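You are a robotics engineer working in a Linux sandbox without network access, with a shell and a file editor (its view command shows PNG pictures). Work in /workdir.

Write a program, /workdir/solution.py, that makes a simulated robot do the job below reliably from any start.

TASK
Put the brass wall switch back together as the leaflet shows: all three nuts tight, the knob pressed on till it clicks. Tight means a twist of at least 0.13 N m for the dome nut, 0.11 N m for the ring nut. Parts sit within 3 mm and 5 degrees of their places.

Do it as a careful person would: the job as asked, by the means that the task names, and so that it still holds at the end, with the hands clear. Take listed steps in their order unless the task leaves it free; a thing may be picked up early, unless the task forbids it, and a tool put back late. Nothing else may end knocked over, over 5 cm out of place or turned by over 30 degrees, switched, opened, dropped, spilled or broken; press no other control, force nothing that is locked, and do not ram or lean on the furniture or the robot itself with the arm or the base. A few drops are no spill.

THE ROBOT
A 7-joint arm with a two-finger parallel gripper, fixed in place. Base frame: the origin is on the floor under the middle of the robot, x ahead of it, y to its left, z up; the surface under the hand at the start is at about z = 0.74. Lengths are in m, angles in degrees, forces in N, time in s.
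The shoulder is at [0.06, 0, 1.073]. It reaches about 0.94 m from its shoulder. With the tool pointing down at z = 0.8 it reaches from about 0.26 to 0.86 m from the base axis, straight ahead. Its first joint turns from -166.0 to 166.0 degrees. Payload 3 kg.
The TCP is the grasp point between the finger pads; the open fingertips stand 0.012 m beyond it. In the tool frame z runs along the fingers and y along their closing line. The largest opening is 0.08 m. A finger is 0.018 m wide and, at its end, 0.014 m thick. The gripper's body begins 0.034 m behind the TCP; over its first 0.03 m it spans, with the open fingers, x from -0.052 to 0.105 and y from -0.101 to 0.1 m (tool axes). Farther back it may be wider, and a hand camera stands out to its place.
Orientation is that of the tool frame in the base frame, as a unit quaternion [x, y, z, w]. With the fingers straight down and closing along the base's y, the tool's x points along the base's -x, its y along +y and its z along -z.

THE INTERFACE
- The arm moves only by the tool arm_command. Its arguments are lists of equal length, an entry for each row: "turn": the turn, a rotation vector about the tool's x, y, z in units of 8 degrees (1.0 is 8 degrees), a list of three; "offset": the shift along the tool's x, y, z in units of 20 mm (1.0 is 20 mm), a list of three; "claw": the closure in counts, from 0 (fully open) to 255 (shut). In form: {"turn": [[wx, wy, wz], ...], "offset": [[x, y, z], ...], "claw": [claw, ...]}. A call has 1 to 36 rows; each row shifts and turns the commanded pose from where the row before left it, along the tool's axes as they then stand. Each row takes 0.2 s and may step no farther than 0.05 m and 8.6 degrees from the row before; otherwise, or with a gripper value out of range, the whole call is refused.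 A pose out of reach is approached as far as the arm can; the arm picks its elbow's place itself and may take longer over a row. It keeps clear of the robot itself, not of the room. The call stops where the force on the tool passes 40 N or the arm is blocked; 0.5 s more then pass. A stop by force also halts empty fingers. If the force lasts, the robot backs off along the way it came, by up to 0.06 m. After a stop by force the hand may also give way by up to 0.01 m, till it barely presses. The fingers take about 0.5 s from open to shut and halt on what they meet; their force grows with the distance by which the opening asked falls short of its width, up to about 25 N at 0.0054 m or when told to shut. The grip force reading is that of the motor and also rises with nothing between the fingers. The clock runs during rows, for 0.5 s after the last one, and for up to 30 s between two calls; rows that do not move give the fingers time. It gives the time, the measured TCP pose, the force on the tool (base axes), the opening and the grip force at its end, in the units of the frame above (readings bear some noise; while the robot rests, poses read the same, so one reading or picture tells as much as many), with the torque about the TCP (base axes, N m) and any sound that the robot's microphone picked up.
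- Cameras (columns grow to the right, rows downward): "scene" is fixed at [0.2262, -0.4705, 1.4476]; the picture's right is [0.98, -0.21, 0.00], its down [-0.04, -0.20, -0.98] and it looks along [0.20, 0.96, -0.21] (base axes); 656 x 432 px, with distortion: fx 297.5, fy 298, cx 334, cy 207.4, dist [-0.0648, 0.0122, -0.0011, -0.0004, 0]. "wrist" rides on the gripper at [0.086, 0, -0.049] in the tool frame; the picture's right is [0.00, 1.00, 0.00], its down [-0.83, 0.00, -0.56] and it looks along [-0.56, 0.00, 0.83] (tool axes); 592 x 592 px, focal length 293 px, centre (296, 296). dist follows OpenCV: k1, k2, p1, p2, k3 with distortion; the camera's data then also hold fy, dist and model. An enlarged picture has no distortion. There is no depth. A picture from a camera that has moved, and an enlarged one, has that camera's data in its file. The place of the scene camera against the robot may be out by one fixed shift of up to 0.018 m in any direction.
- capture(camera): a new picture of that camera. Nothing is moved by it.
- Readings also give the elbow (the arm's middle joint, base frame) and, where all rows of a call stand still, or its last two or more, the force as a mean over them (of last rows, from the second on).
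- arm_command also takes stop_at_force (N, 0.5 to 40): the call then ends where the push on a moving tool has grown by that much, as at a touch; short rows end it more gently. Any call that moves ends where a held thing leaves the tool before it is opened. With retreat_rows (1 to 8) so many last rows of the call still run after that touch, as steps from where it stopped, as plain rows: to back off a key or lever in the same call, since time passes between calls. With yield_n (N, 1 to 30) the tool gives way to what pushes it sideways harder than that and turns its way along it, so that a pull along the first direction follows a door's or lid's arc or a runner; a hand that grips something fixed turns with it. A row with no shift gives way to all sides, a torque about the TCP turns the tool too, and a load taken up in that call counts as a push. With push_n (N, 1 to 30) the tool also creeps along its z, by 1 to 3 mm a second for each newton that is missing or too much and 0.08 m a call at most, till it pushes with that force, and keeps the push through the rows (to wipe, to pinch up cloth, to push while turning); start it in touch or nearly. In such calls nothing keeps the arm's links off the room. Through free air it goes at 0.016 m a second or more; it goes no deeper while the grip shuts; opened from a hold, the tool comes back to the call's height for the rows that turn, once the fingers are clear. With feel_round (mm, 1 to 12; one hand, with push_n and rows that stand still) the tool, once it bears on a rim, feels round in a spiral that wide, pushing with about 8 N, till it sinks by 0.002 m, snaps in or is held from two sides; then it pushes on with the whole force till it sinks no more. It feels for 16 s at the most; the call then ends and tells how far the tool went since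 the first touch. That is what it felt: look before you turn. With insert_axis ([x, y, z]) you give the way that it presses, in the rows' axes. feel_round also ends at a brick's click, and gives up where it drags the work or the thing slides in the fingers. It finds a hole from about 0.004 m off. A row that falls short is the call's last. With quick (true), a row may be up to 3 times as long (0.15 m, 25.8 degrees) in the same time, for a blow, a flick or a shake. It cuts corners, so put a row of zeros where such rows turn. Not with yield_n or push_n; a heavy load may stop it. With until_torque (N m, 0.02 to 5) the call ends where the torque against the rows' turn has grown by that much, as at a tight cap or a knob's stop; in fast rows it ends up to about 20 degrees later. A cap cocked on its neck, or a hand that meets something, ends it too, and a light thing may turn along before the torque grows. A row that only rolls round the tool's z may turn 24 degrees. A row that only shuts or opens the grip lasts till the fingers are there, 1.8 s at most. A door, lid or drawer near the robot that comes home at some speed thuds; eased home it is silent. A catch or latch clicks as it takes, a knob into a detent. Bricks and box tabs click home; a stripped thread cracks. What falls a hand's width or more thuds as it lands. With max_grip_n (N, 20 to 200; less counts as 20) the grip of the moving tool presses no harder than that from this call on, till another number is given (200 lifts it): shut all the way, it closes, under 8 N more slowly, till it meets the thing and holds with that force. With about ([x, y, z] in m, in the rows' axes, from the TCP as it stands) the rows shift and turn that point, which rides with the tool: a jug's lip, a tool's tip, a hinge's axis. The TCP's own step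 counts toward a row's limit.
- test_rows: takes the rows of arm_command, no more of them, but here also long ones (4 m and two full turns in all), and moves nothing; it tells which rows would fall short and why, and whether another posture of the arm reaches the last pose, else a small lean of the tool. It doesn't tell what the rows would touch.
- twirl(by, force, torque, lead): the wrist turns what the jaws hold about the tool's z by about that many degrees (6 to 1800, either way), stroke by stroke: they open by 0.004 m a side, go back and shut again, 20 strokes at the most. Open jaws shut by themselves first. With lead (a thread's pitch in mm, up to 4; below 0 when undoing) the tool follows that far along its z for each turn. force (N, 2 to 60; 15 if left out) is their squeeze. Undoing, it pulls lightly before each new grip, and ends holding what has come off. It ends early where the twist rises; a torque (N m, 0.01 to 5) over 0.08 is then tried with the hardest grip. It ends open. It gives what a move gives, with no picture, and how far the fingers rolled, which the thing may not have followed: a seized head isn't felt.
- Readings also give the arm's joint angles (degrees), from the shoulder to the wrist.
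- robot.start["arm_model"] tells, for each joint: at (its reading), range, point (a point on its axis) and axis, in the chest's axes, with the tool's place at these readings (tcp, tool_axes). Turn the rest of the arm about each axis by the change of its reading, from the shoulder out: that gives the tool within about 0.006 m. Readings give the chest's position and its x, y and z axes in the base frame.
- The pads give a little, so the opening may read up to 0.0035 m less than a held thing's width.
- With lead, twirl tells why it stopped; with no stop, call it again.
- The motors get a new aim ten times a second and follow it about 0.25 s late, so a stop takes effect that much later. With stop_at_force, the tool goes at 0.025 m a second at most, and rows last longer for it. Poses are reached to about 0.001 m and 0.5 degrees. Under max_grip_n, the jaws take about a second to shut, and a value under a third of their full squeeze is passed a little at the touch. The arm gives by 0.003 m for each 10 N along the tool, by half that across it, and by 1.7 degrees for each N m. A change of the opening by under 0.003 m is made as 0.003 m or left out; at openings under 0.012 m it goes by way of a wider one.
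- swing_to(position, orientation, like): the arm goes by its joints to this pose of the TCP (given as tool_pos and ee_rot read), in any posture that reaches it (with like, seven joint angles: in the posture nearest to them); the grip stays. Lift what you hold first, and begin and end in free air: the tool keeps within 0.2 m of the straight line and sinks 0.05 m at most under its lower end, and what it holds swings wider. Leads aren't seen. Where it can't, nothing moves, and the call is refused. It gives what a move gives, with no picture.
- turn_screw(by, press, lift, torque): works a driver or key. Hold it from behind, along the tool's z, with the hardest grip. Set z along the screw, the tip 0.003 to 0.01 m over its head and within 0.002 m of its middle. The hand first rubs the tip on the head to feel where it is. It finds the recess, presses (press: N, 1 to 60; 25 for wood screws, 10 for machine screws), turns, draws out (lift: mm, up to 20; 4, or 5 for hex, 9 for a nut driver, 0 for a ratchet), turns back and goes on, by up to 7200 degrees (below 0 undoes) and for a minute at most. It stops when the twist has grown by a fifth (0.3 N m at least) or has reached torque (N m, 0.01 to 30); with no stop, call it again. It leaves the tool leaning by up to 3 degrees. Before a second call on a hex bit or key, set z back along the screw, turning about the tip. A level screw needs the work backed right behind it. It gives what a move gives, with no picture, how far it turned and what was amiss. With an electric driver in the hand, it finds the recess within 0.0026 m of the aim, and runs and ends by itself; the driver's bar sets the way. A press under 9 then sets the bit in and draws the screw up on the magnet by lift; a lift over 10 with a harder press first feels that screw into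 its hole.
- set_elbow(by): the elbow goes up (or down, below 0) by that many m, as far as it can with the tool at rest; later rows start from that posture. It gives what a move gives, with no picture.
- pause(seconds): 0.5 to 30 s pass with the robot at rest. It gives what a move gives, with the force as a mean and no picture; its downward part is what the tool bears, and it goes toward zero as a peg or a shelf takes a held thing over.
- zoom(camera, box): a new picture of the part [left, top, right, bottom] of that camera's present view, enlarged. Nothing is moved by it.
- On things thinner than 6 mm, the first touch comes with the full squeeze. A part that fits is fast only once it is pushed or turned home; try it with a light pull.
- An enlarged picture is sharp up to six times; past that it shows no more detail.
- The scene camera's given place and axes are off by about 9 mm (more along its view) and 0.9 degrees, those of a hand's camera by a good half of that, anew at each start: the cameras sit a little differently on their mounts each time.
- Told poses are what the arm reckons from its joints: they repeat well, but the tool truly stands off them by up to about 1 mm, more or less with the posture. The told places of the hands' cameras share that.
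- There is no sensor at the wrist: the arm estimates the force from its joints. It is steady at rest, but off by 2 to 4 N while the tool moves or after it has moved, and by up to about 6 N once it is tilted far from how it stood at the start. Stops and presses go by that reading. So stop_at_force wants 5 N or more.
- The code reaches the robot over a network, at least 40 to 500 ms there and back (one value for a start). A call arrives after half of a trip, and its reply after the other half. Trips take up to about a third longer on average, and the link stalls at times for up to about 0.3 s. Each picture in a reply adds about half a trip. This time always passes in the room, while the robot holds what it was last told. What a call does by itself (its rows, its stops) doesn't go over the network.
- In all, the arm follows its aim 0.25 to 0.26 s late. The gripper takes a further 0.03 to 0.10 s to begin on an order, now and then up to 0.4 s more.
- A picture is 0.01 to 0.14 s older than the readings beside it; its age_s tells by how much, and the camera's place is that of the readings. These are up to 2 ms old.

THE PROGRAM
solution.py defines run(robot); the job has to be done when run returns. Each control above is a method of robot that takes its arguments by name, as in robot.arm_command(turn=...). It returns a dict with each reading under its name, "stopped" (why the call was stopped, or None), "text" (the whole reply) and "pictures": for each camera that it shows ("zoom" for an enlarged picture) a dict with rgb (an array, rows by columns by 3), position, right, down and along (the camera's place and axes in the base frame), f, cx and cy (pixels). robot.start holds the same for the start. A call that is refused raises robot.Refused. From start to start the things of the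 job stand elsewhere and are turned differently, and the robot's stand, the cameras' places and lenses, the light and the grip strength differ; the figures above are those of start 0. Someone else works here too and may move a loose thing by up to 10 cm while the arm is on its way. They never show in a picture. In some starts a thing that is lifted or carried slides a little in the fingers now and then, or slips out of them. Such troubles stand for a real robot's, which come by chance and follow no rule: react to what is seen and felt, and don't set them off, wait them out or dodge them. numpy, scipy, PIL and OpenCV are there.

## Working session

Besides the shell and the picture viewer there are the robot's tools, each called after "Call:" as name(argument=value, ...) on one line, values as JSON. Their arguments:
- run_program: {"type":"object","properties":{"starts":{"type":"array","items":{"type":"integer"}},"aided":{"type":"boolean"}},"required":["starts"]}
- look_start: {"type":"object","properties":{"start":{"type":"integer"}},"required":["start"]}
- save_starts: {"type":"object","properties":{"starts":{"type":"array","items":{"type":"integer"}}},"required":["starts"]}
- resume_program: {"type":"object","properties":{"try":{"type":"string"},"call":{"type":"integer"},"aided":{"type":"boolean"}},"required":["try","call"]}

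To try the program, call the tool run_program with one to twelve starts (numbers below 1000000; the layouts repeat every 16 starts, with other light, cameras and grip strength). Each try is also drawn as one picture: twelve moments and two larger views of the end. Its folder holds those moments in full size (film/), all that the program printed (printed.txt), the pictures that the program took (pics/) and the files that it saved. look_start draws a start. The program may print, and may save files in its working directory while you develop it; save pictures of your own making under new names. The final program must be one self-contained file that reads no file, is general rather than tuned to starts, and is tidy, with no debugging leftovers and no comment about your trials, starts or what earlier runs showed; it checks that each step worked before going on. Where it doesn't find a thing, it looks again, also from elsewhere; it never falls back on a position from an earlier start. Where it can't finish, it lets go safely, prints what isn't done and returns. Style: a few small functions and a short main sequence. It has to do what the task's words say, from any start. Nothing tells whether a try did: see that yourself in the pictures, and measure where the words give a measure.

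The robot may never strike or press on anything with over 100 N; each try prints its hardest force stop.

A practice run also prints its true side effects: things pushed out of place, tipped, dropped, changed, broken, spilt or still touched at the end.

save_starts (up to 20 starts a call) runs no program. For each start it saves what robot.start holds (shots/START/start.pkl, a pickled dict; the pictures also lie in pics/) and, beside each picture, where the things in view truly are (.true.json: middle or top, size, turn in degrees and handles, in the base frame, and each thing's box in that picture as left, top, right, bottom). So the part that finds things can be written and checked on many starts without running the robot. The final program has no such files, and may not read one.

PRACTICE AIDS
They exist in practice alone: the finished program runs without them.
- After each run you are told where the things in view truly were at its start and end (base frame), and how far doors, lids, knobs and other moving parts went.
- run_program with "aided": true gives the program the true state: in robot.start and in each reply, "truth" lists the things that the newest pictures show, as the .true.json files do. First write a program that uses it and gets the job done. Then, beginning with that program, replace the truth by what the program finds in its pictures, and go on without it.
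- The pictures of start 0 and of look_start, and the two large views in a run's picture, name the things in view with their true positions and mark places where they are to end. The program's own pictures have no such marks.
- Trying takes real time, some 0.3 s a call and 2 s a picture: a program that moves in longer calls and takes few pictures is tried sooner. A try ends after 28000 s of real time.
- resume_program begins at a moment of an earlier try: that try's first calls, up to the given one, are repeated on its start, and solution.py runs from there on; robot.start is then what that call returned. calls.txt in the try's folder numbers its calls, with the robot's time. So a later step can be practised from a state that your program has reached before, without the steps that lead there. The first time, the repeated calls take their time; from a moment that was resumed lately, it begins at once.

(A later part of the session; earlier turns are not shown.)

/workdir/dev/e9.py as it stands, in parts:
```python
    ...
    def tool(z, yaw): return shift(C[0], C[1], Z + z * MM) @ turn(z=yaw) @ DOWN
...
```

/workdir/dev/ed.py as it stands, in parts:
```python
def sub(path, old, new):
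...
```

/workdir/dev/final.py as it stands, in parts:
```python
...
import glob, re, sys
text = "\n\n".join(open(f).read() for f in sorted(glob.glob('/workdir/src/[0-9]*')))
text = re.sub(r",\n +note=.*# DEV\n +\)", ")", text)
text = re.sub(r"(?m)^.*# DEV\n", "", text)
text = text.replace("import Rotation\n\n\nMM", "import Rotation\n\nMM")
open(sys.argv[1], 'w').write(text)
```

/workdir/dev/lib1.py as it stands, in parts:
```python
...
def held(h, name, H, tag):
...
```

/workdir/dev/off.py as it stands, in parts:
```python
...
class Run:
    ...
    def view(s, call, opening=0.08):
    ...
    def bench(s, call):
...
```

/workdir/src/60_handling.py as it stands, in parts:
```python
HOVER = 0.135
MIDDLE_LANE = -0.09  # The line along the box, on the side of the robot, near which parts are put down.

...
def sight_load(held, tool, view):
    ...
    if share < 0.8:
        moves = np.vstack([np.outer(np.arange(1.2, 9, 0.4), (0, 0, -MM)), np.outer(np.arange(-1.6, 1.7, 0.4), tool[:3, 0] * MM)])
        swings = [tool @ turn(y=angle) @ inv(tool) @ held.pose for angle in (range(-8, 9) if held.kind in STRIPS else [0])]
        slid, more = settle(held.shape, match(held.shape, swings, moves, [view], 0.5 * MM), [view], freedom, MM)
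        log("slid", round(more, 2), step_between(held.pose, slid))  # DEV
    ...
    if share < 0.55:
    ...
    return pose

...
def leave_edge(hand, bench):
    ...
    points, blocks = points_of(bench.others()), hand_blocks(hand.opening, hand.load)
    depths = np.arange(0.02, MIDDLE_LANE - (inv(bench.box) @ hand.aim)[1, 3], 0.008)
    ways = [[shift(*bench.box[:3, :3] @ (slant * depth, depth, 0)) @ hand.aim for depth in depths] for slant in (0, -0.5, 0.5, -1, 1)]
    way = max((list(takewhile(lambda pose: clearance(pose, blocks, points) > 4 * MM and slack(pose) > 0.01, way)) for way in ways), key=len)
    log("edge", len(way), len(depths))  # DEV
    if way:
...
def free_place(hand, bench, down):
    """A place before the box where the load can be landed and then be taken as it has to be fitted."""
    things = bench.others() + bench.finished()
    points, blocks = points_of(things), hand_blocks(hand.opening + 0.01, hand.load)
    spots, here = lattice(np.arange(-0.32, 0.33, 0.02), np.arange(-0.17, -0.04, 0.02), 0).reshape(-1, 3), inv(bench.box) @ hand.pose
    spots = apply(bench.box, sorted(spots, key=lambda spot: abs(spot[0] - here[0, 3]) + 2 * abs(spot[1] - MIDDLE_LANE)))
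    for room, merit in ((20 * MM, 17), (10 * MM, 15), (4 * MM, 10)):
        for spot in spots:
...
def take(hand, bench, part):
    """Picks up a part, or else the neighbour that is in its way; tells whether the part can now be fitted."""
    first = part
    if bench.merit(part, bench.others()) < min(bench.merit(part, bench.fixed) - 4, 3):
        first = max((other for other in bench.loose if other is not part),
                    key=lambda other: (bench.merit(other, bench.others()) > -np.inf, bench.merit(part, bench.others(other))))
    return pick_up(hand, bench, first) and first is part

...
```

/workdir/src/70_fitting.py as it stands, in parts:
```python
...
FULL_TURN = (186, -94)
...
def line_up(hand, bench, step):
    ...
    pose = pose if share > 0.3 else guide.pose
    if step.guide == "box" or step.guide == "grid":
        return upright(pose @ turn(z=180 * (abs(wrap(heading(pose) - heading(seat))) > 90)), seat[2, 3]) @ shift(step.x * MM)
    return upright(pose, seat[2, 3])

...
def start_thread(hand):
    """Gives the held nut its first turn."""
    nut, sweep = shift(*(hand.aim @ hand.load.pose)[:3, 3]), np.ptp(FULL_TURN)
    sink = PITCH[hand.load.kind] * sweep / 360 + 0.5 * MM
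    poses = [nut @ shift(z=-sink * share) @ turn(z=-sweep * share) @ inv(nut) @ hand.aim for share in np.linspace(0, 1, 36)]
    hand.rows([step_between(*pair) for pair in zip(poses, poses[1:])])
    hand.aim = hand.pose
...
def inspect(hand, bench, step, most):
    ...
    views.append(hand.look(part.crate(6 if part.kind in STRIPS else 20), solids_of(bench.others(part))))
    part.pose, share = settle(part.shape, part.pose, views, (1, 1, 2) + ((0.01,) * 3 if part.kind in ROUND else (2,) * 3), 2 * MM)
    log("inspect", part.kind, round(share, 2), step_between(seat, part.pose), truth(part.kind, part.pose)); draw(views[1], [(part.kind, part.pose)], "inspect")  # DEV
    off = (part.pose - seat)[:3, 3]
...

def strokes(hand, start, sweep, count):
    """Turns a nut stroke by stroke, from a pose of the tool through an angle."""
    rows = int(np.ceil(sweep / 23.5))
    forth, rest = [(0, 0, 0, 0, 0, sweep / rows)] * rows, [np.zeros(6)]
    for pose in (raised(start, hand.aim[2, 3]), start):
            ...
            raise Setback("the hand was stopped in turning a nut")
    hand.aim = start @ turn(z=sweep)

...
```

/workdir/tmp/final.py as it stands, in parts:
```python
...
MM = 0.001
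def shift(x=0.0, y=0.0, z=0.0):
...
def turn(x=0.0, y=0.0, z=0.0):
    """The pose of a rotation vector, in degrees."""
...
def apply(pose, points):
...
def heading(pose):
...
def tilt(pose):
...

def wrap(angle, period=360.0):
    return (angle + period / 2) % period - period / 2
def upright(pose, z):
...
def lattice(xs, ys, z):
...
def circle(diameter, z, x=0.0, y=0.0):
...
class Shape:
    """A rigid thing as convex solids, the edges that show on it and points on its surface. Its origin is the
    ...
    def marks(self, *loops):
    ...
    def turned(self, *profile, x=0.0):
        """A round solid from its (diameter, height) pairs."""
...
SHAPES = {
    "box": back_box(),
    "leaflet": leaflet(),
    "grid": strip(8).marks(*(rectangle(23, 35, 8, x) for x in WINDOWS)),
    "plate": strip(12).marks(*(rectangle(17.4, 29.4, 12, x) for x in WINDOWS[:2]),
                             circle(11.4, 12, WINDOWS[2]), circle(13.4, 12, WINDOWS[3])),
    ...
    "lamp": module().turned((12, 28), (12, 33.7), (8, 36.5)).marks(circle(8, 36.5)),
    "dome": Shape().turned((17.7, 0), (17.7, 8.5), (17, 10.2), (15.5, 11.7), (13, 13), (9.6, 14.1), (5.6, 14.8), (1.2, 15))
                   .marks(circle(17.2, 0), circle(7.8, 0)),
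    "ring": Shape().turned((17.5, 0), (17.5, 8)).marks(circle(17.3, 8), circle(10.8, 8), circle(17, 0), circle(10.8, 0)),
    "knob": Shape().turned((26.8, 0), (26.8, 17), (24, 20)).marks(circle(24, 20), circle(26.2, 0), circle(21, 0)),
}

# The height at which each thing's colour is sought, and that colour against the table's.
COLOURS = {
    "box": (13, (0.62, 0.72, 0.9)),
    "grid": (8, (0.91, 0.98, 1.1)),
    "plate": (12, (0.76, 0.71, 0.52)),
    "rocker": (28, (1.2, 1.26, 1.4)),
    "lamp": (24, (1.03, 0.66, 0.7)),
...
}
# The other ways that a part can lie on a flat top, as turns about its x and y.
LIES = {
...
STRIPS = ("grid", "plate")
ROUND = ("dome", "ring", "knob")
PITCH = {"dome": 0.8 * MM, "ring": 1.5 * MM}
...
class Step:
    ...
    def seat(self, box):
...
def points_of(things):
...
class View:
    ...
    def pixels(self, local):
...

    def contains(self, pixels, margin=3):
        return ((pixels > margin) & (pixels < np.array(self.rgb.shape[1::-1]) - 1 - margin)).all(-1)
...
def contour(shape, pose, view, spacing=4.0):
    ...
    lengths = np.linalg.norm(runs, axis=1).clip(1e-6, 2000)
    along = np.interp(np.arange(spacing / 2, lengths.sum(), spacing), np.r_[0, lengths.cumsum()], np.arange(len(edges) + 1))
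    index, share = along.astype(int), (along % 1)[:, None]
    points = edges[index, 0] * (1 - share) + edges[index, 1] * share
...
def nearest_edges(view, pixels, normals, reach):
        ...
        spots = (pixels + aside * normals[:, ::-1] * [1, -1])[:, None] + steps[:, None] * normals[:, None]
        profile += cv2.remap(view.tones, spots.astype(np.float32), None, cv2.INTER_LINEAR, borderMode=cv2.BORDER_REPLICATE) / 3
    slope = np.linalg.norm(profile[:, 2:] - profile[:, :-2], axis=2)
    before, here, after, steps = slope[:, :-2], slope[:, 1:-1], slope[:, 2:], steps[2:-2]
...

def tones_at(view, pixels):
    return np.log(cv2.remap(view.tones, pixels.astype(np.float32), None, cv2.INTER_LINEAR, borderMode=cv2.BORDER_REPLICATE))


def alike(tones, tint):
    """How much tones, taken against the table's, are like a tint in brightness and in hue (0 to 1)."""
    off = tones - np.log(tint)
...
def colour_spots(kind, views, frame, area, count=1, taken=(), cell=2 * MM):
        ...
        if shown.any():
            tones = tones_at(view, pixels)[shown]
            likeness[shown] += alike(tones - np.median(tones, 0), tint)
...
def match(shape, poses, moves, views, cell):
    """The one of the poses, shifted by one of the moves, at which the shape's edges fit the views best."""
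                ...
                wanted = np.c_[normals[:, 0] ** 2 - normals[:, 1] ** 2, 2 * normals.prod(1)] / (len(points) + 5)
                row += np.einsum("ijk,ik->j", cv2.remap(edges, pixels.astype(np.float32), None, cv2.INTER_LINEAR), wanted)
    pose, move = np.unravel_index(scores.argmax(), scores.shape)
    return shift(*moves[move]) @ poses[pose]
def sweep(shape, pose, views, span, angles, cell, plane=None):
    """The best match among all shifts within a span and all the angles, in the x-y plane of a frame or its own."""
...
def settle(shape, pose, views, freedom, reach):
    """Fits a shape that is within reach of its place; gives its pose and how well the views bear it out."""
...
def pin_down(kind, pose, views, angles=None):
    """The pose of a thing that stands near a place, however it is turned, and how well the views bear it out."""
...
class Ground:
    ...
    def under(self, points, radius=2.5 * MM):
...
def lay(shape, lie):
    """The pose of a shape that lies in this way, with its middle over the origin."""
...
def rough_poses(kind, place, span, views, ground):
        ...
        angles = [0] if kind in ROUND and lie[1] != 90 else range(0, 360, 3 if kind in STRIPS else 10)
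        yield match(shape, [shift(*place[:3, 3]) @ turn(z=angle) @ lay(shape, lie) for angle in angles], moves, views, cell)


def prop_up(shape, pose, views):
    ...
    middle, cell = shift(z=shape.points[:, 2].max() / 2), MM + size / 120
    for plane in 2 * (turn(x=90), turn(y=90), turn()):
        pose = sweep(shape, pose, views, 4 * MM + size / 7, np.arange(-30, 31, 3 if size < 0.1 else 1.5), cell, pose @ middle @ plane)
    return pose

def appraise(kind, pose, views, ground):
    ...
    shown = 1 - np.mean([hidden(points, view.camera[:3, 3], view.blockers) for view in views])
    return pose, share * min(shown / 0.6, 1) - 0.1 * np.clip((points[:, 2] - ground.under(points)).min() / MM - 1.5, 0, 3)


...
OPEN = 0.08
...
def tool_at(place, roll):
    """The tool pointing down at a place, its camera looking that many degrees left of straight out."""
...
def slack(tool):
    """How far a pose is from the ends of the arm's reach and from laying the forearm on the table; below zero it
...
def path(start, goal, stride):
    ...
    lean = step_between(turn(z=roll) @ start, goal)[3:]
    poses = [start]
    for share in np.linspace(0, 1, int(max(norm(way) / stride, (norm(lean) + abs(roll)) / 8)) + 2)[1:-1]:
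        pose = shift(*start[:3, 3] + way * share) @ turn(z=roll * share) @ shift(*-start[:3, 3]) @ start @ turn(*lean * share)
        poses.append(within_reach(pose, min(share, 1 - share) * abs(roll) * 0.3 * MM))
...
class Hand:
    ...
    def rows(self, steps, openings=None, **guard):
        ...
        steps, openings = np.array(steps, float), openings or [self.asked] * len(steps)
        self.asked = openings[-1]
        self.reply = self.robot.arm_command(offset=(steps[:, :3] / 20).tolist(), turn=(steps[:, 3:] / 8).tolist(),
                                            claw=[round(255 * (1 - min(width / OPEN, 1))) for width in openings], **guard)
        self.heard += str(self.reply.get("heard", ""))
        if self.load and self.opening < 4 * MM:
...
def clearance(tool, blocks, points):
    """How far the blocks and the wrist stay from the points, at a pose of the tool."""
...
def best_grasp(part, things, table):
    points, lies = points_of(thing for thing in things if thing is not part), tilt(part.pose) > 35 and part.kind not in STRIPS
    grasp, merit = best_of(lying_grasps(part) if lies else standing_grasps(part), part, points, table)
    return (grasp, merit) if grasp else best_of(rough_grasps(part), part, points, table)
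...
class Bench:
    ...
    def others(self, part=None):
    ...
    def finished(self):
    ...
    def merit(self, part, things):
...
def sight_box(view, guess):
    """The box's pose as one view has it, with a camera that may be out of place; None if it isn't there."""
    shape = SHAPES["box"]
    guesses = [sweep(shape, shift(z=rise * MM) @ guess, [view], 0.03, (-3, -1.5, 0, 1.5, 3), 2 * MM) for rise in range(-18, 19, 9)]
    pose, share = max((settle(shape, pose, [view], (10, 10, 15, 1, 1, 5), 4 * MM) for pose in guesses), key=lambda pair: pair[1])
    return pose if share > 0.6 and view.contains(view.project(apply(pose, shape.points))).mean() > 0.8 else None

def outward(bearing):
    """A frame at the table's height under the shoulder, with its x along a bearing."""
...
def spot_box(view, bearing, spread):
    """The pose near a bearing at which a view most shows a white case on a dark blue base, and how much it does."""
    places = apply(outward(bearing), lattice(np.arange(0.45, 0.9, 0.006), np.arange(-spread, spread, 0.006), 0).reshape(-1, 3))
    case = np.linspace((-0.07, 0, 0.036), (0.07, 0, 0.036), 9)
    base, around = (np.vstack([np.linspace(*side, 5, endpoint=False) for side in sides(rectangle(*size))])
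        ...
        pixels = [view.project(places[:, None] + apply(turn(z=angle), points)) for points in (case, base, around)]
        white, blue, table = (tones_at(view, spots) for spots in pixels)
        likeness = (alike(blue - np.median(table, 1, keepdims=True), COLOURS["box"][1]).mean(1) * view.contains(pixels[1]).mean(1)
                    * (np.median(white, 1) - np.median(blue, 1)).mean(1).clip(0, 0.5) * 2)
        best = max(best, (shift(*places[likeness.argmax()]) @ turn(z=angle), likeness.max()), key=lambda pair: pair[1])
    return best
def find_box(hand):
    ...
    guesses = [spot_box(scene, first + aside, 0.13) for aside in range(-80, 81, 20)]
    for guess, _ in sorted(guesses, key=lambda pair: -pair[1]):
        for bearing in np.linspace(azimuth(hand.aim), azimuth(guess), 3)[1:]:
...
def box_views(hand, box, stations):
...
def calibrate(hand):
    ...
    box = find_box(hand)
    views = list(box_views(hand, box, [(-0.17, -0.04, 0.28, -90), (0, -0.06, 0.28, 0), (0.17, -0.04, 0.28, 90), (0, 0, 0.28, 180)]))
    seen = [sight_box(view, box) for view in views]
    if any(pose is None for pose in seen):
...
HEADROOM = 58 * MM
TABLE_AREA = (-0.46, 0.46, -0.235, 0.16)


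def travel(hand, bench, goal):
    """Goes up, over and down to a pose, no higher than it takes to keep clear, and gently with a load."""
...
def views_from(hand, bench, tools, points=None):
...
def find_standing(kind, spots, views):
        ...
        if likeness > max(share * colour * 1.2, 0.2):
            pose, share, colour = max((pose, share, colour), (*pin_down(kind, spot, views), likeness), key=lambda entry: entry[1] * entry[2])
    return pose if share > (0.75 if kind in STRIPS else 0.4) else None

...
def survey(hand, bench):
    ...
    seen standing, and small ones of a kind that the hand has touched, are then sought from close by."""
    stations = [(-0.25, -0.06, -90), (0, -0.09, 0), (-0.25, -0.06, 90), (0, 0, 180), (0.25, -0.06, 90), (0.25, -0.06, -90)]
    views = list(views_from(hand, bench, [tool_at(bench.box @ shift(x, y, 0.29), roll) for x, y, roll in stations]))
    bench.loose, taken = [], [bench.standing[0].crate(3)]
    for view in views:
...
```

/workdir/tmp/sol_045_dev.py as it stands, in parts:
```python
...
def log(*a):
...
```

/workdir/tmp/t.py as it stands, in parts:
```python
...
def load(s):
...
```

```bash
cd /workdir && rm -rf tmp/src_before_tidy && cp -r src tmp/src_before_tidy && python - <<'E'
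exec(open('dev/ed.py').read())
sub('src/20_parts.py', '''    "dome": Shape().turned((17.7, 0), (17.7, 8.5), (17, 10.2), (15.5, 11.7), (13, 13), (9.6, 14.1), (5.6, 14.8), (1.2, 15))
                   .marks(circle(17.2, 0), circle(7.8, 0)),
    "ring": Shape().turned((17.5, 0), (17.5, 8)).marks(circle(17.3, 8), circle(10.8, 8), circle(17, 0), circle(10.8, 0)),
''', '''    "dome": Shape().turned((17.7, 0), (17.7, 8.5), (17, 10.2), (15.5, 11.7), (13, 13), (9.6, 14.1), (5.6, 14.8),
                           (1.2, 15)).marks(circle(17.2, 0), circle(7.8, 0)),
    "ring": Shape().turned((17.5, 0), (17.5, 8))
                   .marks(circle(17.3, 8), circle(10.8, 8), circle(17, 0), circle(10.8, 0)),
''')
sub('src/30_vision.py', '''    along = np.interp(np.arange(spacing / 2, lengths.sum(), spacing), np.r_[0, lengths.cumsum()], np.arange(len(edges) + 1))
''', '''    stops = np.arange(spacing / 2, lengths.sum(), spacing)
    along = np.interp(stops, np.r_[0, lengths.cumsum()], np.arange(len(edges) + 1))
''')
sub('src/30_vision.py', '''        profile += cv2.remap(view.tones, spots.astype(np.float32), None, cv2.INTER_LINEAR, borderMode=cv2.BORDER_REPLICATE) / 3
''', '''        profile += view.sample(spots) / 3
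''')
sub('src/30_vision.py', '''    def contains(self, pixels, margin=3):''', '''    def sample(self, pixels):
        return cv2.remap(self.tones, pixels.astype(np.float32), None, cv2.INTER_LINEAR, borderMode=cv2.BORDER_REPLICATE)

    def contains(self, pixels, margin=3):''')
sub('src/35_search.py', '''def tones_at(view, pixels):
    return np.log(cv2.remap(view.tones, pixels.astype(np.float32), None, cv2.INTER_LINEAR, borderMode=cv2.BORDER_REPLICATE))


''', '')
sub('src/35_search.py', 'tones_at(view, pixels)[shown]', 'np.log(view.sample(pixels))[shown]')
sub('src/35_search.py', 'How much tones, taken against', 'How much logarithmic tones, taken against')
sub('src/50_bench.py', 'tones_at(view, spots) for', 'np.log(view.sample(spots)) for')
sub('src/35_search.py', '''                row += np.einsum("ijk,ik->j", cv2.remap(edges, pixels.astype(np.float32), None, cv2.INTER_LINEAR), wanted)
''', '''                found = cv2.remap(edges, pixels.astype(np.float32), None, cv2.INTER_LINEAR)
                row += np.einsum("ijk,ik->j", found, wanted)
''')
sub('src/37_fallen.py', '''        yield match(shape, [shift(*place[:3, 3]) @ turn(z=angle) @ lay(shape, lie) for angle in angles], moves, views, cell)
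''', '''        poses = [shift(*place[:3, 3]) @ turn(z=angle) @ lay(shape, lie) for angle in angles]
        yield match(shape, poses, moves, views, cell)
''')
sub('src/37_fallen.py', '''    for plane in 2 * (turn(x=90), turn(y=90), turn()):
        pose = sweep(shape, pose, views, 4 * MM + size / 7, np.arange(-30, 31, 3 if size < 0.1 else 1.5), cell, pose @ middle @ plane)
''', '''    angles = np.arange(-30, 31, 3 if size < 0.1 else 1.5)
    for plane in 2 * (turn(x=90), turn(y=90), turn()):
        pose = sweep(shape, pose, views, 4 * MM + size / 7, angles, cell, pose @ middle @ plane)
''')
sub('src/37_fallen.py', '''    return pose, share * min(shown / 0.6, 1) - 0.1 * np.clip((points[:, 2] - ground.under(points)).min() / MM - 1.5, 0, 3)
''', '''    gap = (points[:, 2] - ground.under(points)).min() / MM
    return pose, share * min(shown / 0.6, 1) - 0.1 * np.clip(gap - 1.5, 0, 3)
''')
sub('src/40_hand.py', '''    poses = [start]
    for share''', '''    poses, attitude = [start], shift(*-start[:3, 3]) @ start
    for share''')
sub('src/40_hand.py', '@ turn(z=roll * share) @ shift(*-start[:3, 3]) @ start @ turn(*lean * share)', '@ turn(z=roll * share) @ attitude @ turn(*lean * share)')
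sub('src/40_hand.py', '''        self.asked = openings[-1]
        self.reply = self.robot.arm_command(offset=(steps[:, :3] / 20).tolist(), turn=(steps[:, 3:] / 8).tolist(),
                                            claw=[round(255 * (1 - min(width / OPEN, 1))) for width in openings], **guard)
''', '''        self.asked, claw = openings[-1], [round(255 * (1 - min(width / OPEN, 1))) for width in openings]
        self.reply = self.robot.arm_command(offset=(steps[:, :3] / 20).tolist(), turn=(steps[:, 3:] / 8).tolist(),
                                            claw=claw, **guard)
''')
sub('src/45_room.py', '''    points, lies = points_of(thing for thing in things if thing is not part), tilt(part.pose) > 35 and part.kind not in STRIPS
''', '''    """The best grasp of a part among other things, and its merit; a rough one only if there is no other."""
    points = points_of(thing for thing in things if thing is not part)
    lies = tilt(part.pose) > 35 and part.kind not in STRIPS
''')
sub('src/50_bench.py', '''    shape = SHAPES["box"]
    guesses = [sweep(shape, shift(z=rise * MM) @ guess, [view], 0.03, (-3, -1.5, 0, 1.5, 3), 2 * MM) for rise in range(-18, 19, 9)]
    pose, share = max((settle(shape, pose, [view], (10, 10, 15, 1, 1, 5), 4 * MM) for pose in guesses), key=lambda pair: pair[1])
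''', '''    shape, angles = SHAPES["box"], (-3, -1.5, 0, 1.5, 3)
    guesses = [sweep(shape, shift(z=rise * MM) @ guess, [view], 0.03, angles, 2 * MM) for rise in range(-18, 19, 9)]
    pose, share = max((settle(shape, pose, [view], (10, 10, 15, 1, 1, 5), 4 * MM) for pose in guesses), key=score)
''')
sub('src/50_bench.py', '''    places = apply(outward(bearing), lattice(np.arange(0.45, 0.9, 0.006), np.arange(-spread, spread, 0.006), 0).reshape(-1, 3))
''', '''    area = lattice(np.arange(0.45, 0.9, 0.006), np.arange(-spread, spread, 0.006), 0)
    places = apply(outward(bearing), area.reshape(-1, 3))
''')
sub('src/50_bench.py', '''        likeness = (alike(blue - np.median(table, 1, keepdims=True), COLOURS["box"][1]).mean(1) * view.contains(pixels[1]).mean(1)
                    * (np.median(white, 1) - np.median(blue, 1)).mean(1).clip(0, 0.5) * 2)
''', '''        colour = alike(blue - np.median(table, 1, keepdims=True), BOX_TINT).mean(1)
        contrast = 2 * (np.median(white, 1) - np.median(blue, 1)).mean(1).clip(0, 0.5)
        likeness = colour * contrast * view.contains(pixels[1]).mean(1)
''')
sub('src/20_parts.py', '''    "box": (13, (0.62, 0.72, 0.9)),
''', '')
sub('src/20_parts.py', '''# The other ways''', '''BOX_TINT = (0.62, 0.72, 0.9)
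# The other ways''')
sub('src/20_parts.py', "each thing's colour", "each part's colour")
sub('src/50_bench.py', '''    views = list(box_views(hand, box, [(-0.17, -0.04, 0.28, -90), (0, -0.06, 0.28, 0), (0.17, -0.04, 0.28, 90), (0, 0, 0.28, 180)]))
''', '''    stations = [(-0.17, -0.04, 0.28, -90), (0, -0.06, 0.28, 0), (0.17, -0.04, 0.28, 90), (0, 0, 0.28, 180)]
    views = list(box_views(hand, box, stations))
''')
sub('src/55_survey.py', '''            pose, share, colour = max((pose, share, colour), (*pin_down(kind, spot, views), likeness), key=lambda entry: entry[1] * entry[2])
''', '''            other, more = pin_down(kind, spot, views)
            if more * likeness > share * colour:
                pose, share, colour = other, more, likeness
''')
sub('src/55_survey.py', '''    stations = [(-0.25, -0.06, -90), (0, -0.09, 0), (-0.25, -0.06, 90), (0, 0, 180), (0.25, -0.06, 90), (0.25, -0.06, -90)]
    views = list(views_from(hand, bench, [tool_at(bench.box @ shift(x, y, 0.29), roll) for x, y, roll in stations]))
''', '''    views = list(views_from(hand, bench, [tool_at(bench.box @ shift(x, y, 0.29), roll) for x, y, roll in STATIONS]))
''')
sub('src/55_survey.py', '''TABLE_AREA = (-0.46, 0.46, -0.235, 0.16)
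''', '''TABLE_AREA = (-0.46, 0.46, -0.235, 0.16)
# Where the table is looked at from: x and y in the box's frame, and the tool's roll.
STATIONS = [(-0.25, -0.06, -90), (0, -0.09, 0), (-0.25, -0.06, 90), (0, 0, 180), (0.25, -0.06, 90), (0.25, -0.06, -90)]
''')
sub('src/60_handling.py', '''        moves = np.vstack([np.outer(np.arange(1.2, 9, 0.4), (0, 0, -MM)), np.outer(np.arange(-1.6, 1.7, 0.4), tool[:3, 0] * MM)])
        swings = [tool @ turn(y=angle) @ inv(tool) @ held.pose for angle in (range(-8, 9) if held.kind in STRIPS else [0])]
''', '''        moves = MM * np.vstack([np.outer(np.arange(1.2, 9, 0.4), (0, 0, -1)),
                                np.outer(np.arange(-1.6, 1.7, 0.4), tool[:3, 0])])
        angles = range(-8, 9) if held.kind in STRIPS else [0]
        swings = [tool @ turn(y=angle) @ inv(tool) @ held.pose for angle in angles]
''')
sub('src/60_handling.py', '''    ways = [[shift(*bench.box[:3, :3] @ (slant * depth, depth, 0)) @ hand.aim for depth in depths] for slant in (0, -0.5, 0.5, -1, 1)]
    way = max((list(takewhile(lambda pose: clearance(pose, blocks, points) > 4 * MM and slack(pose) > 0.01, way)) for way in ways), key=len)
''', '''
    def free_way(slant):
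        poses = (shift(*bench.box[:3, :3] @ (slant * depth, depth, 0)) @ hand.aim for depth in depths)
        return list(takewhile(lambda pose: clearance(pose, blocks, points) > 4 * MM and slack(pose) > 0.01, poses))

    way = max(map(free_way, (0, -0.5, 0.5, -1, 1)), key=len)
''')
sub('src/60_handling.py', '''    things = bench.others() + bench.finished()
''', '''    things, here = bench.others() + bench.finished(), inv(bench.box) @ hand.pose
''')
sub('src/60_handling.py', '''    spots, here = lattice(np.arange(-0.32, 0.33, 0.02), np.arange(-0.17, -0.04, 0.02), 0).reshape(-1, 3), inv(bench.box) @ hand.pose
    spots = apply(bench.box, sorted(spots, key=lambda spot: abs(spot[0] - here[0, 3]) + 2 * abs(spot[1] - MIDDLE_LANE)))
''', '''    spots = lattice(np.arange(-0.32, 0.33, 0.02), np.arange(-0.17, -0.04, 0.02), 0).reshape(-1, 3)
    spots = apply(bench.box, sorted(spots, key=lambda spot: abs(spot[0] - here[0, 3]) + 2 * abs(spot[1] - LANE)))
''')
sub('src/60_handling.py', 'MIDDLE_LANE = ', 'LANE = ')
sub('src/60_handling.py', '0.02, MIDDLE_LANE -', '0.02, LANE -')
sub('src/60_handling.py', '''    first = part
    if bench.merit(part, bench.others()) < min(bench.merit(part, bench.fixed) - 4, 3):
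        first = max((other for other in bench.loose if other is not part),
                    key=lambda other: (bench.merit(other, bench.others()) > -np.inf, bench.merit(part, bench.others(other))))
''', '''    def gain(other):
        return bench.merit(other, bench.others()) > -np.inf, bench.merit(part, bench.others(other))

    first = part
    if bench.merit(part, bench.others()) < min(bench.merit(part, bench.fixed) - 4, 3):
        first = max((other for other in bench.loose if other is not part), key=gain)
''')
sub('src/70_fitting.py', '''    if step.guide == "box" or step.guide == "grid":
        return upright(pose @ turn(z=180 * (abs(wrap(heading(pose) - heading(seat))) > 90)), seat[2, 3]) @ shift(step.x * MM)
''', '''    if step.guide in ("box", "grid"):
        flipped = abs(wrap(heading(pose) - heading(seat))) > 90
        return upright(pose @ turn(z=180 * flipped), seat[2, 3]) @ shift(step.x * MM)
''')
sub('src/70_fitting.py', '''    poses = [nut @ shift(z=-sink * share) @ turn(z=-sweep * share) @ inv(nut) @ hand.aim for share in np.linspace(0, 1, 36)]
''', '''    tool = inv(nut) @ hand.aim
    poses = [nut @ shift(z=-sink * share) @ turn(z=-angle * share) @ tool for share in np.linspace(0, 1, 36)]
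''')
sub('src/70_fitting.py', '''    nut, sweep = shift(*(hand.aim @ hand.load.pose)[:3, 3]), np.ptp(FULL_TURN)
    sink = PITCH[hand.load.kind] * sweep / 360''', '''    nut, angle = shift(*(hand.aim @ hand.load.pose)[:3, 3]), np.ptp(FULL_TURN)
    sink = PITCH[hand.load.kind] * angle / 360''')
sub('src/70_fitting.py', 'def strokes(hand, start, sweep, count):', 'def strokes(hand, start, angle, count):')
sub('src/70_fitting.py', 'np.ceil(sweep / 23.5)', 'np.ceil(angle / 23.5)')
sub('src/70_fitting.py', '0, sweep / rows)', '0, angle / rows)')
sub('src/70_fitting.py', 'start @ turn(z=sweep)', 'start @ turn(z=angle)')
sub('src/70_fitting.py', '''    part.pose, share = settle(part.shape, part.pose, views, (1, 1, 2) + ((0.01,) * 3 if part.kind in ROUND else (2,) * 3), 2 * MM)
''', '''    freedom = (1, 1, 2) + 3 * (0.01 if part.kind in ROUND else 2,)
    part.pose, share = settle(part.shape, part.pose, views, freedom, 2 * MM)
''')
sub('src/10_geometry.py', '''def wrap(angle''', '''def score(pair):
    return pair[1]


def wrap(angle''')
import glob
for f in glob.glob('src/[0-9]*'):
    s=open(f).read(); s=s.replace('key=lambda pair: pair[1]','key=score').replace('sorted(guesses, key=lambda pair: -pair[1])','sorted(guesses, key=score, reverse=True)'); open(f,'w').write(s)
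heads={'10_geometry':'Poses and shapes','20_parts':'The parts and their places','30_vision':'Fitting shapes to pictures','35_search':'Seeking things in pictures','37_fallen':'Parts that have fallen',
'40_hand':'The arm and the hand','45_room':'Grasps','50_bench':'Finding the box','55_survey':'Finding the parts','60_handling':'Picking up and setting down','70_fitting':'Fitting, tightening and pressing','90_main':'The job'}
for k,v in heads.items():
    f='src/%s.py'%k; s=open(f).read(); open(f,'w').write('# ---- %s ----\n\n'%v+s)
s=open('dev/final.py').read().replace('"import Rotation\\n\\n\\nMM", "import Rotation\\n\\nMM"','"@@", ""'); open('dev/final.py','w').write(s)
E
python dev/final.py tmp/final.py; awk 'length>120{print FNR": "$0}' tmp/final.py; sed -n 1,22p tmp/final.py; grep -n "tones_at\|MIDDLE_LANE\|COLOURS" tmp/final.py
```

```text
"""Puts the brass wall switch together: grid, four modules, cover plate, three nuts, knob."""
from contextlib import suppress
from dataclasses import dataclass
from itertools import product, takewhile

import cv2
import numpy as np
from numpy.linalg import inv, norm
from scipy.spatial import ConvexHull, cKDTree
from scipy.spatial.transform import Rotation


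# ---- Poses and shapes ----

MM = 0.001


def shift(x=0.0, y=0.0, z=0.0):
    pose = np.eye(4)
    pose[:3, 3] = x, y, z
    return pose

165:COLOURS = {
387:    height, tint = COLOURS[kind]
994:    wanted = sorted((step.kind for step in STEPS if step not in bench.seated), key=list(COLOURS).index)
```

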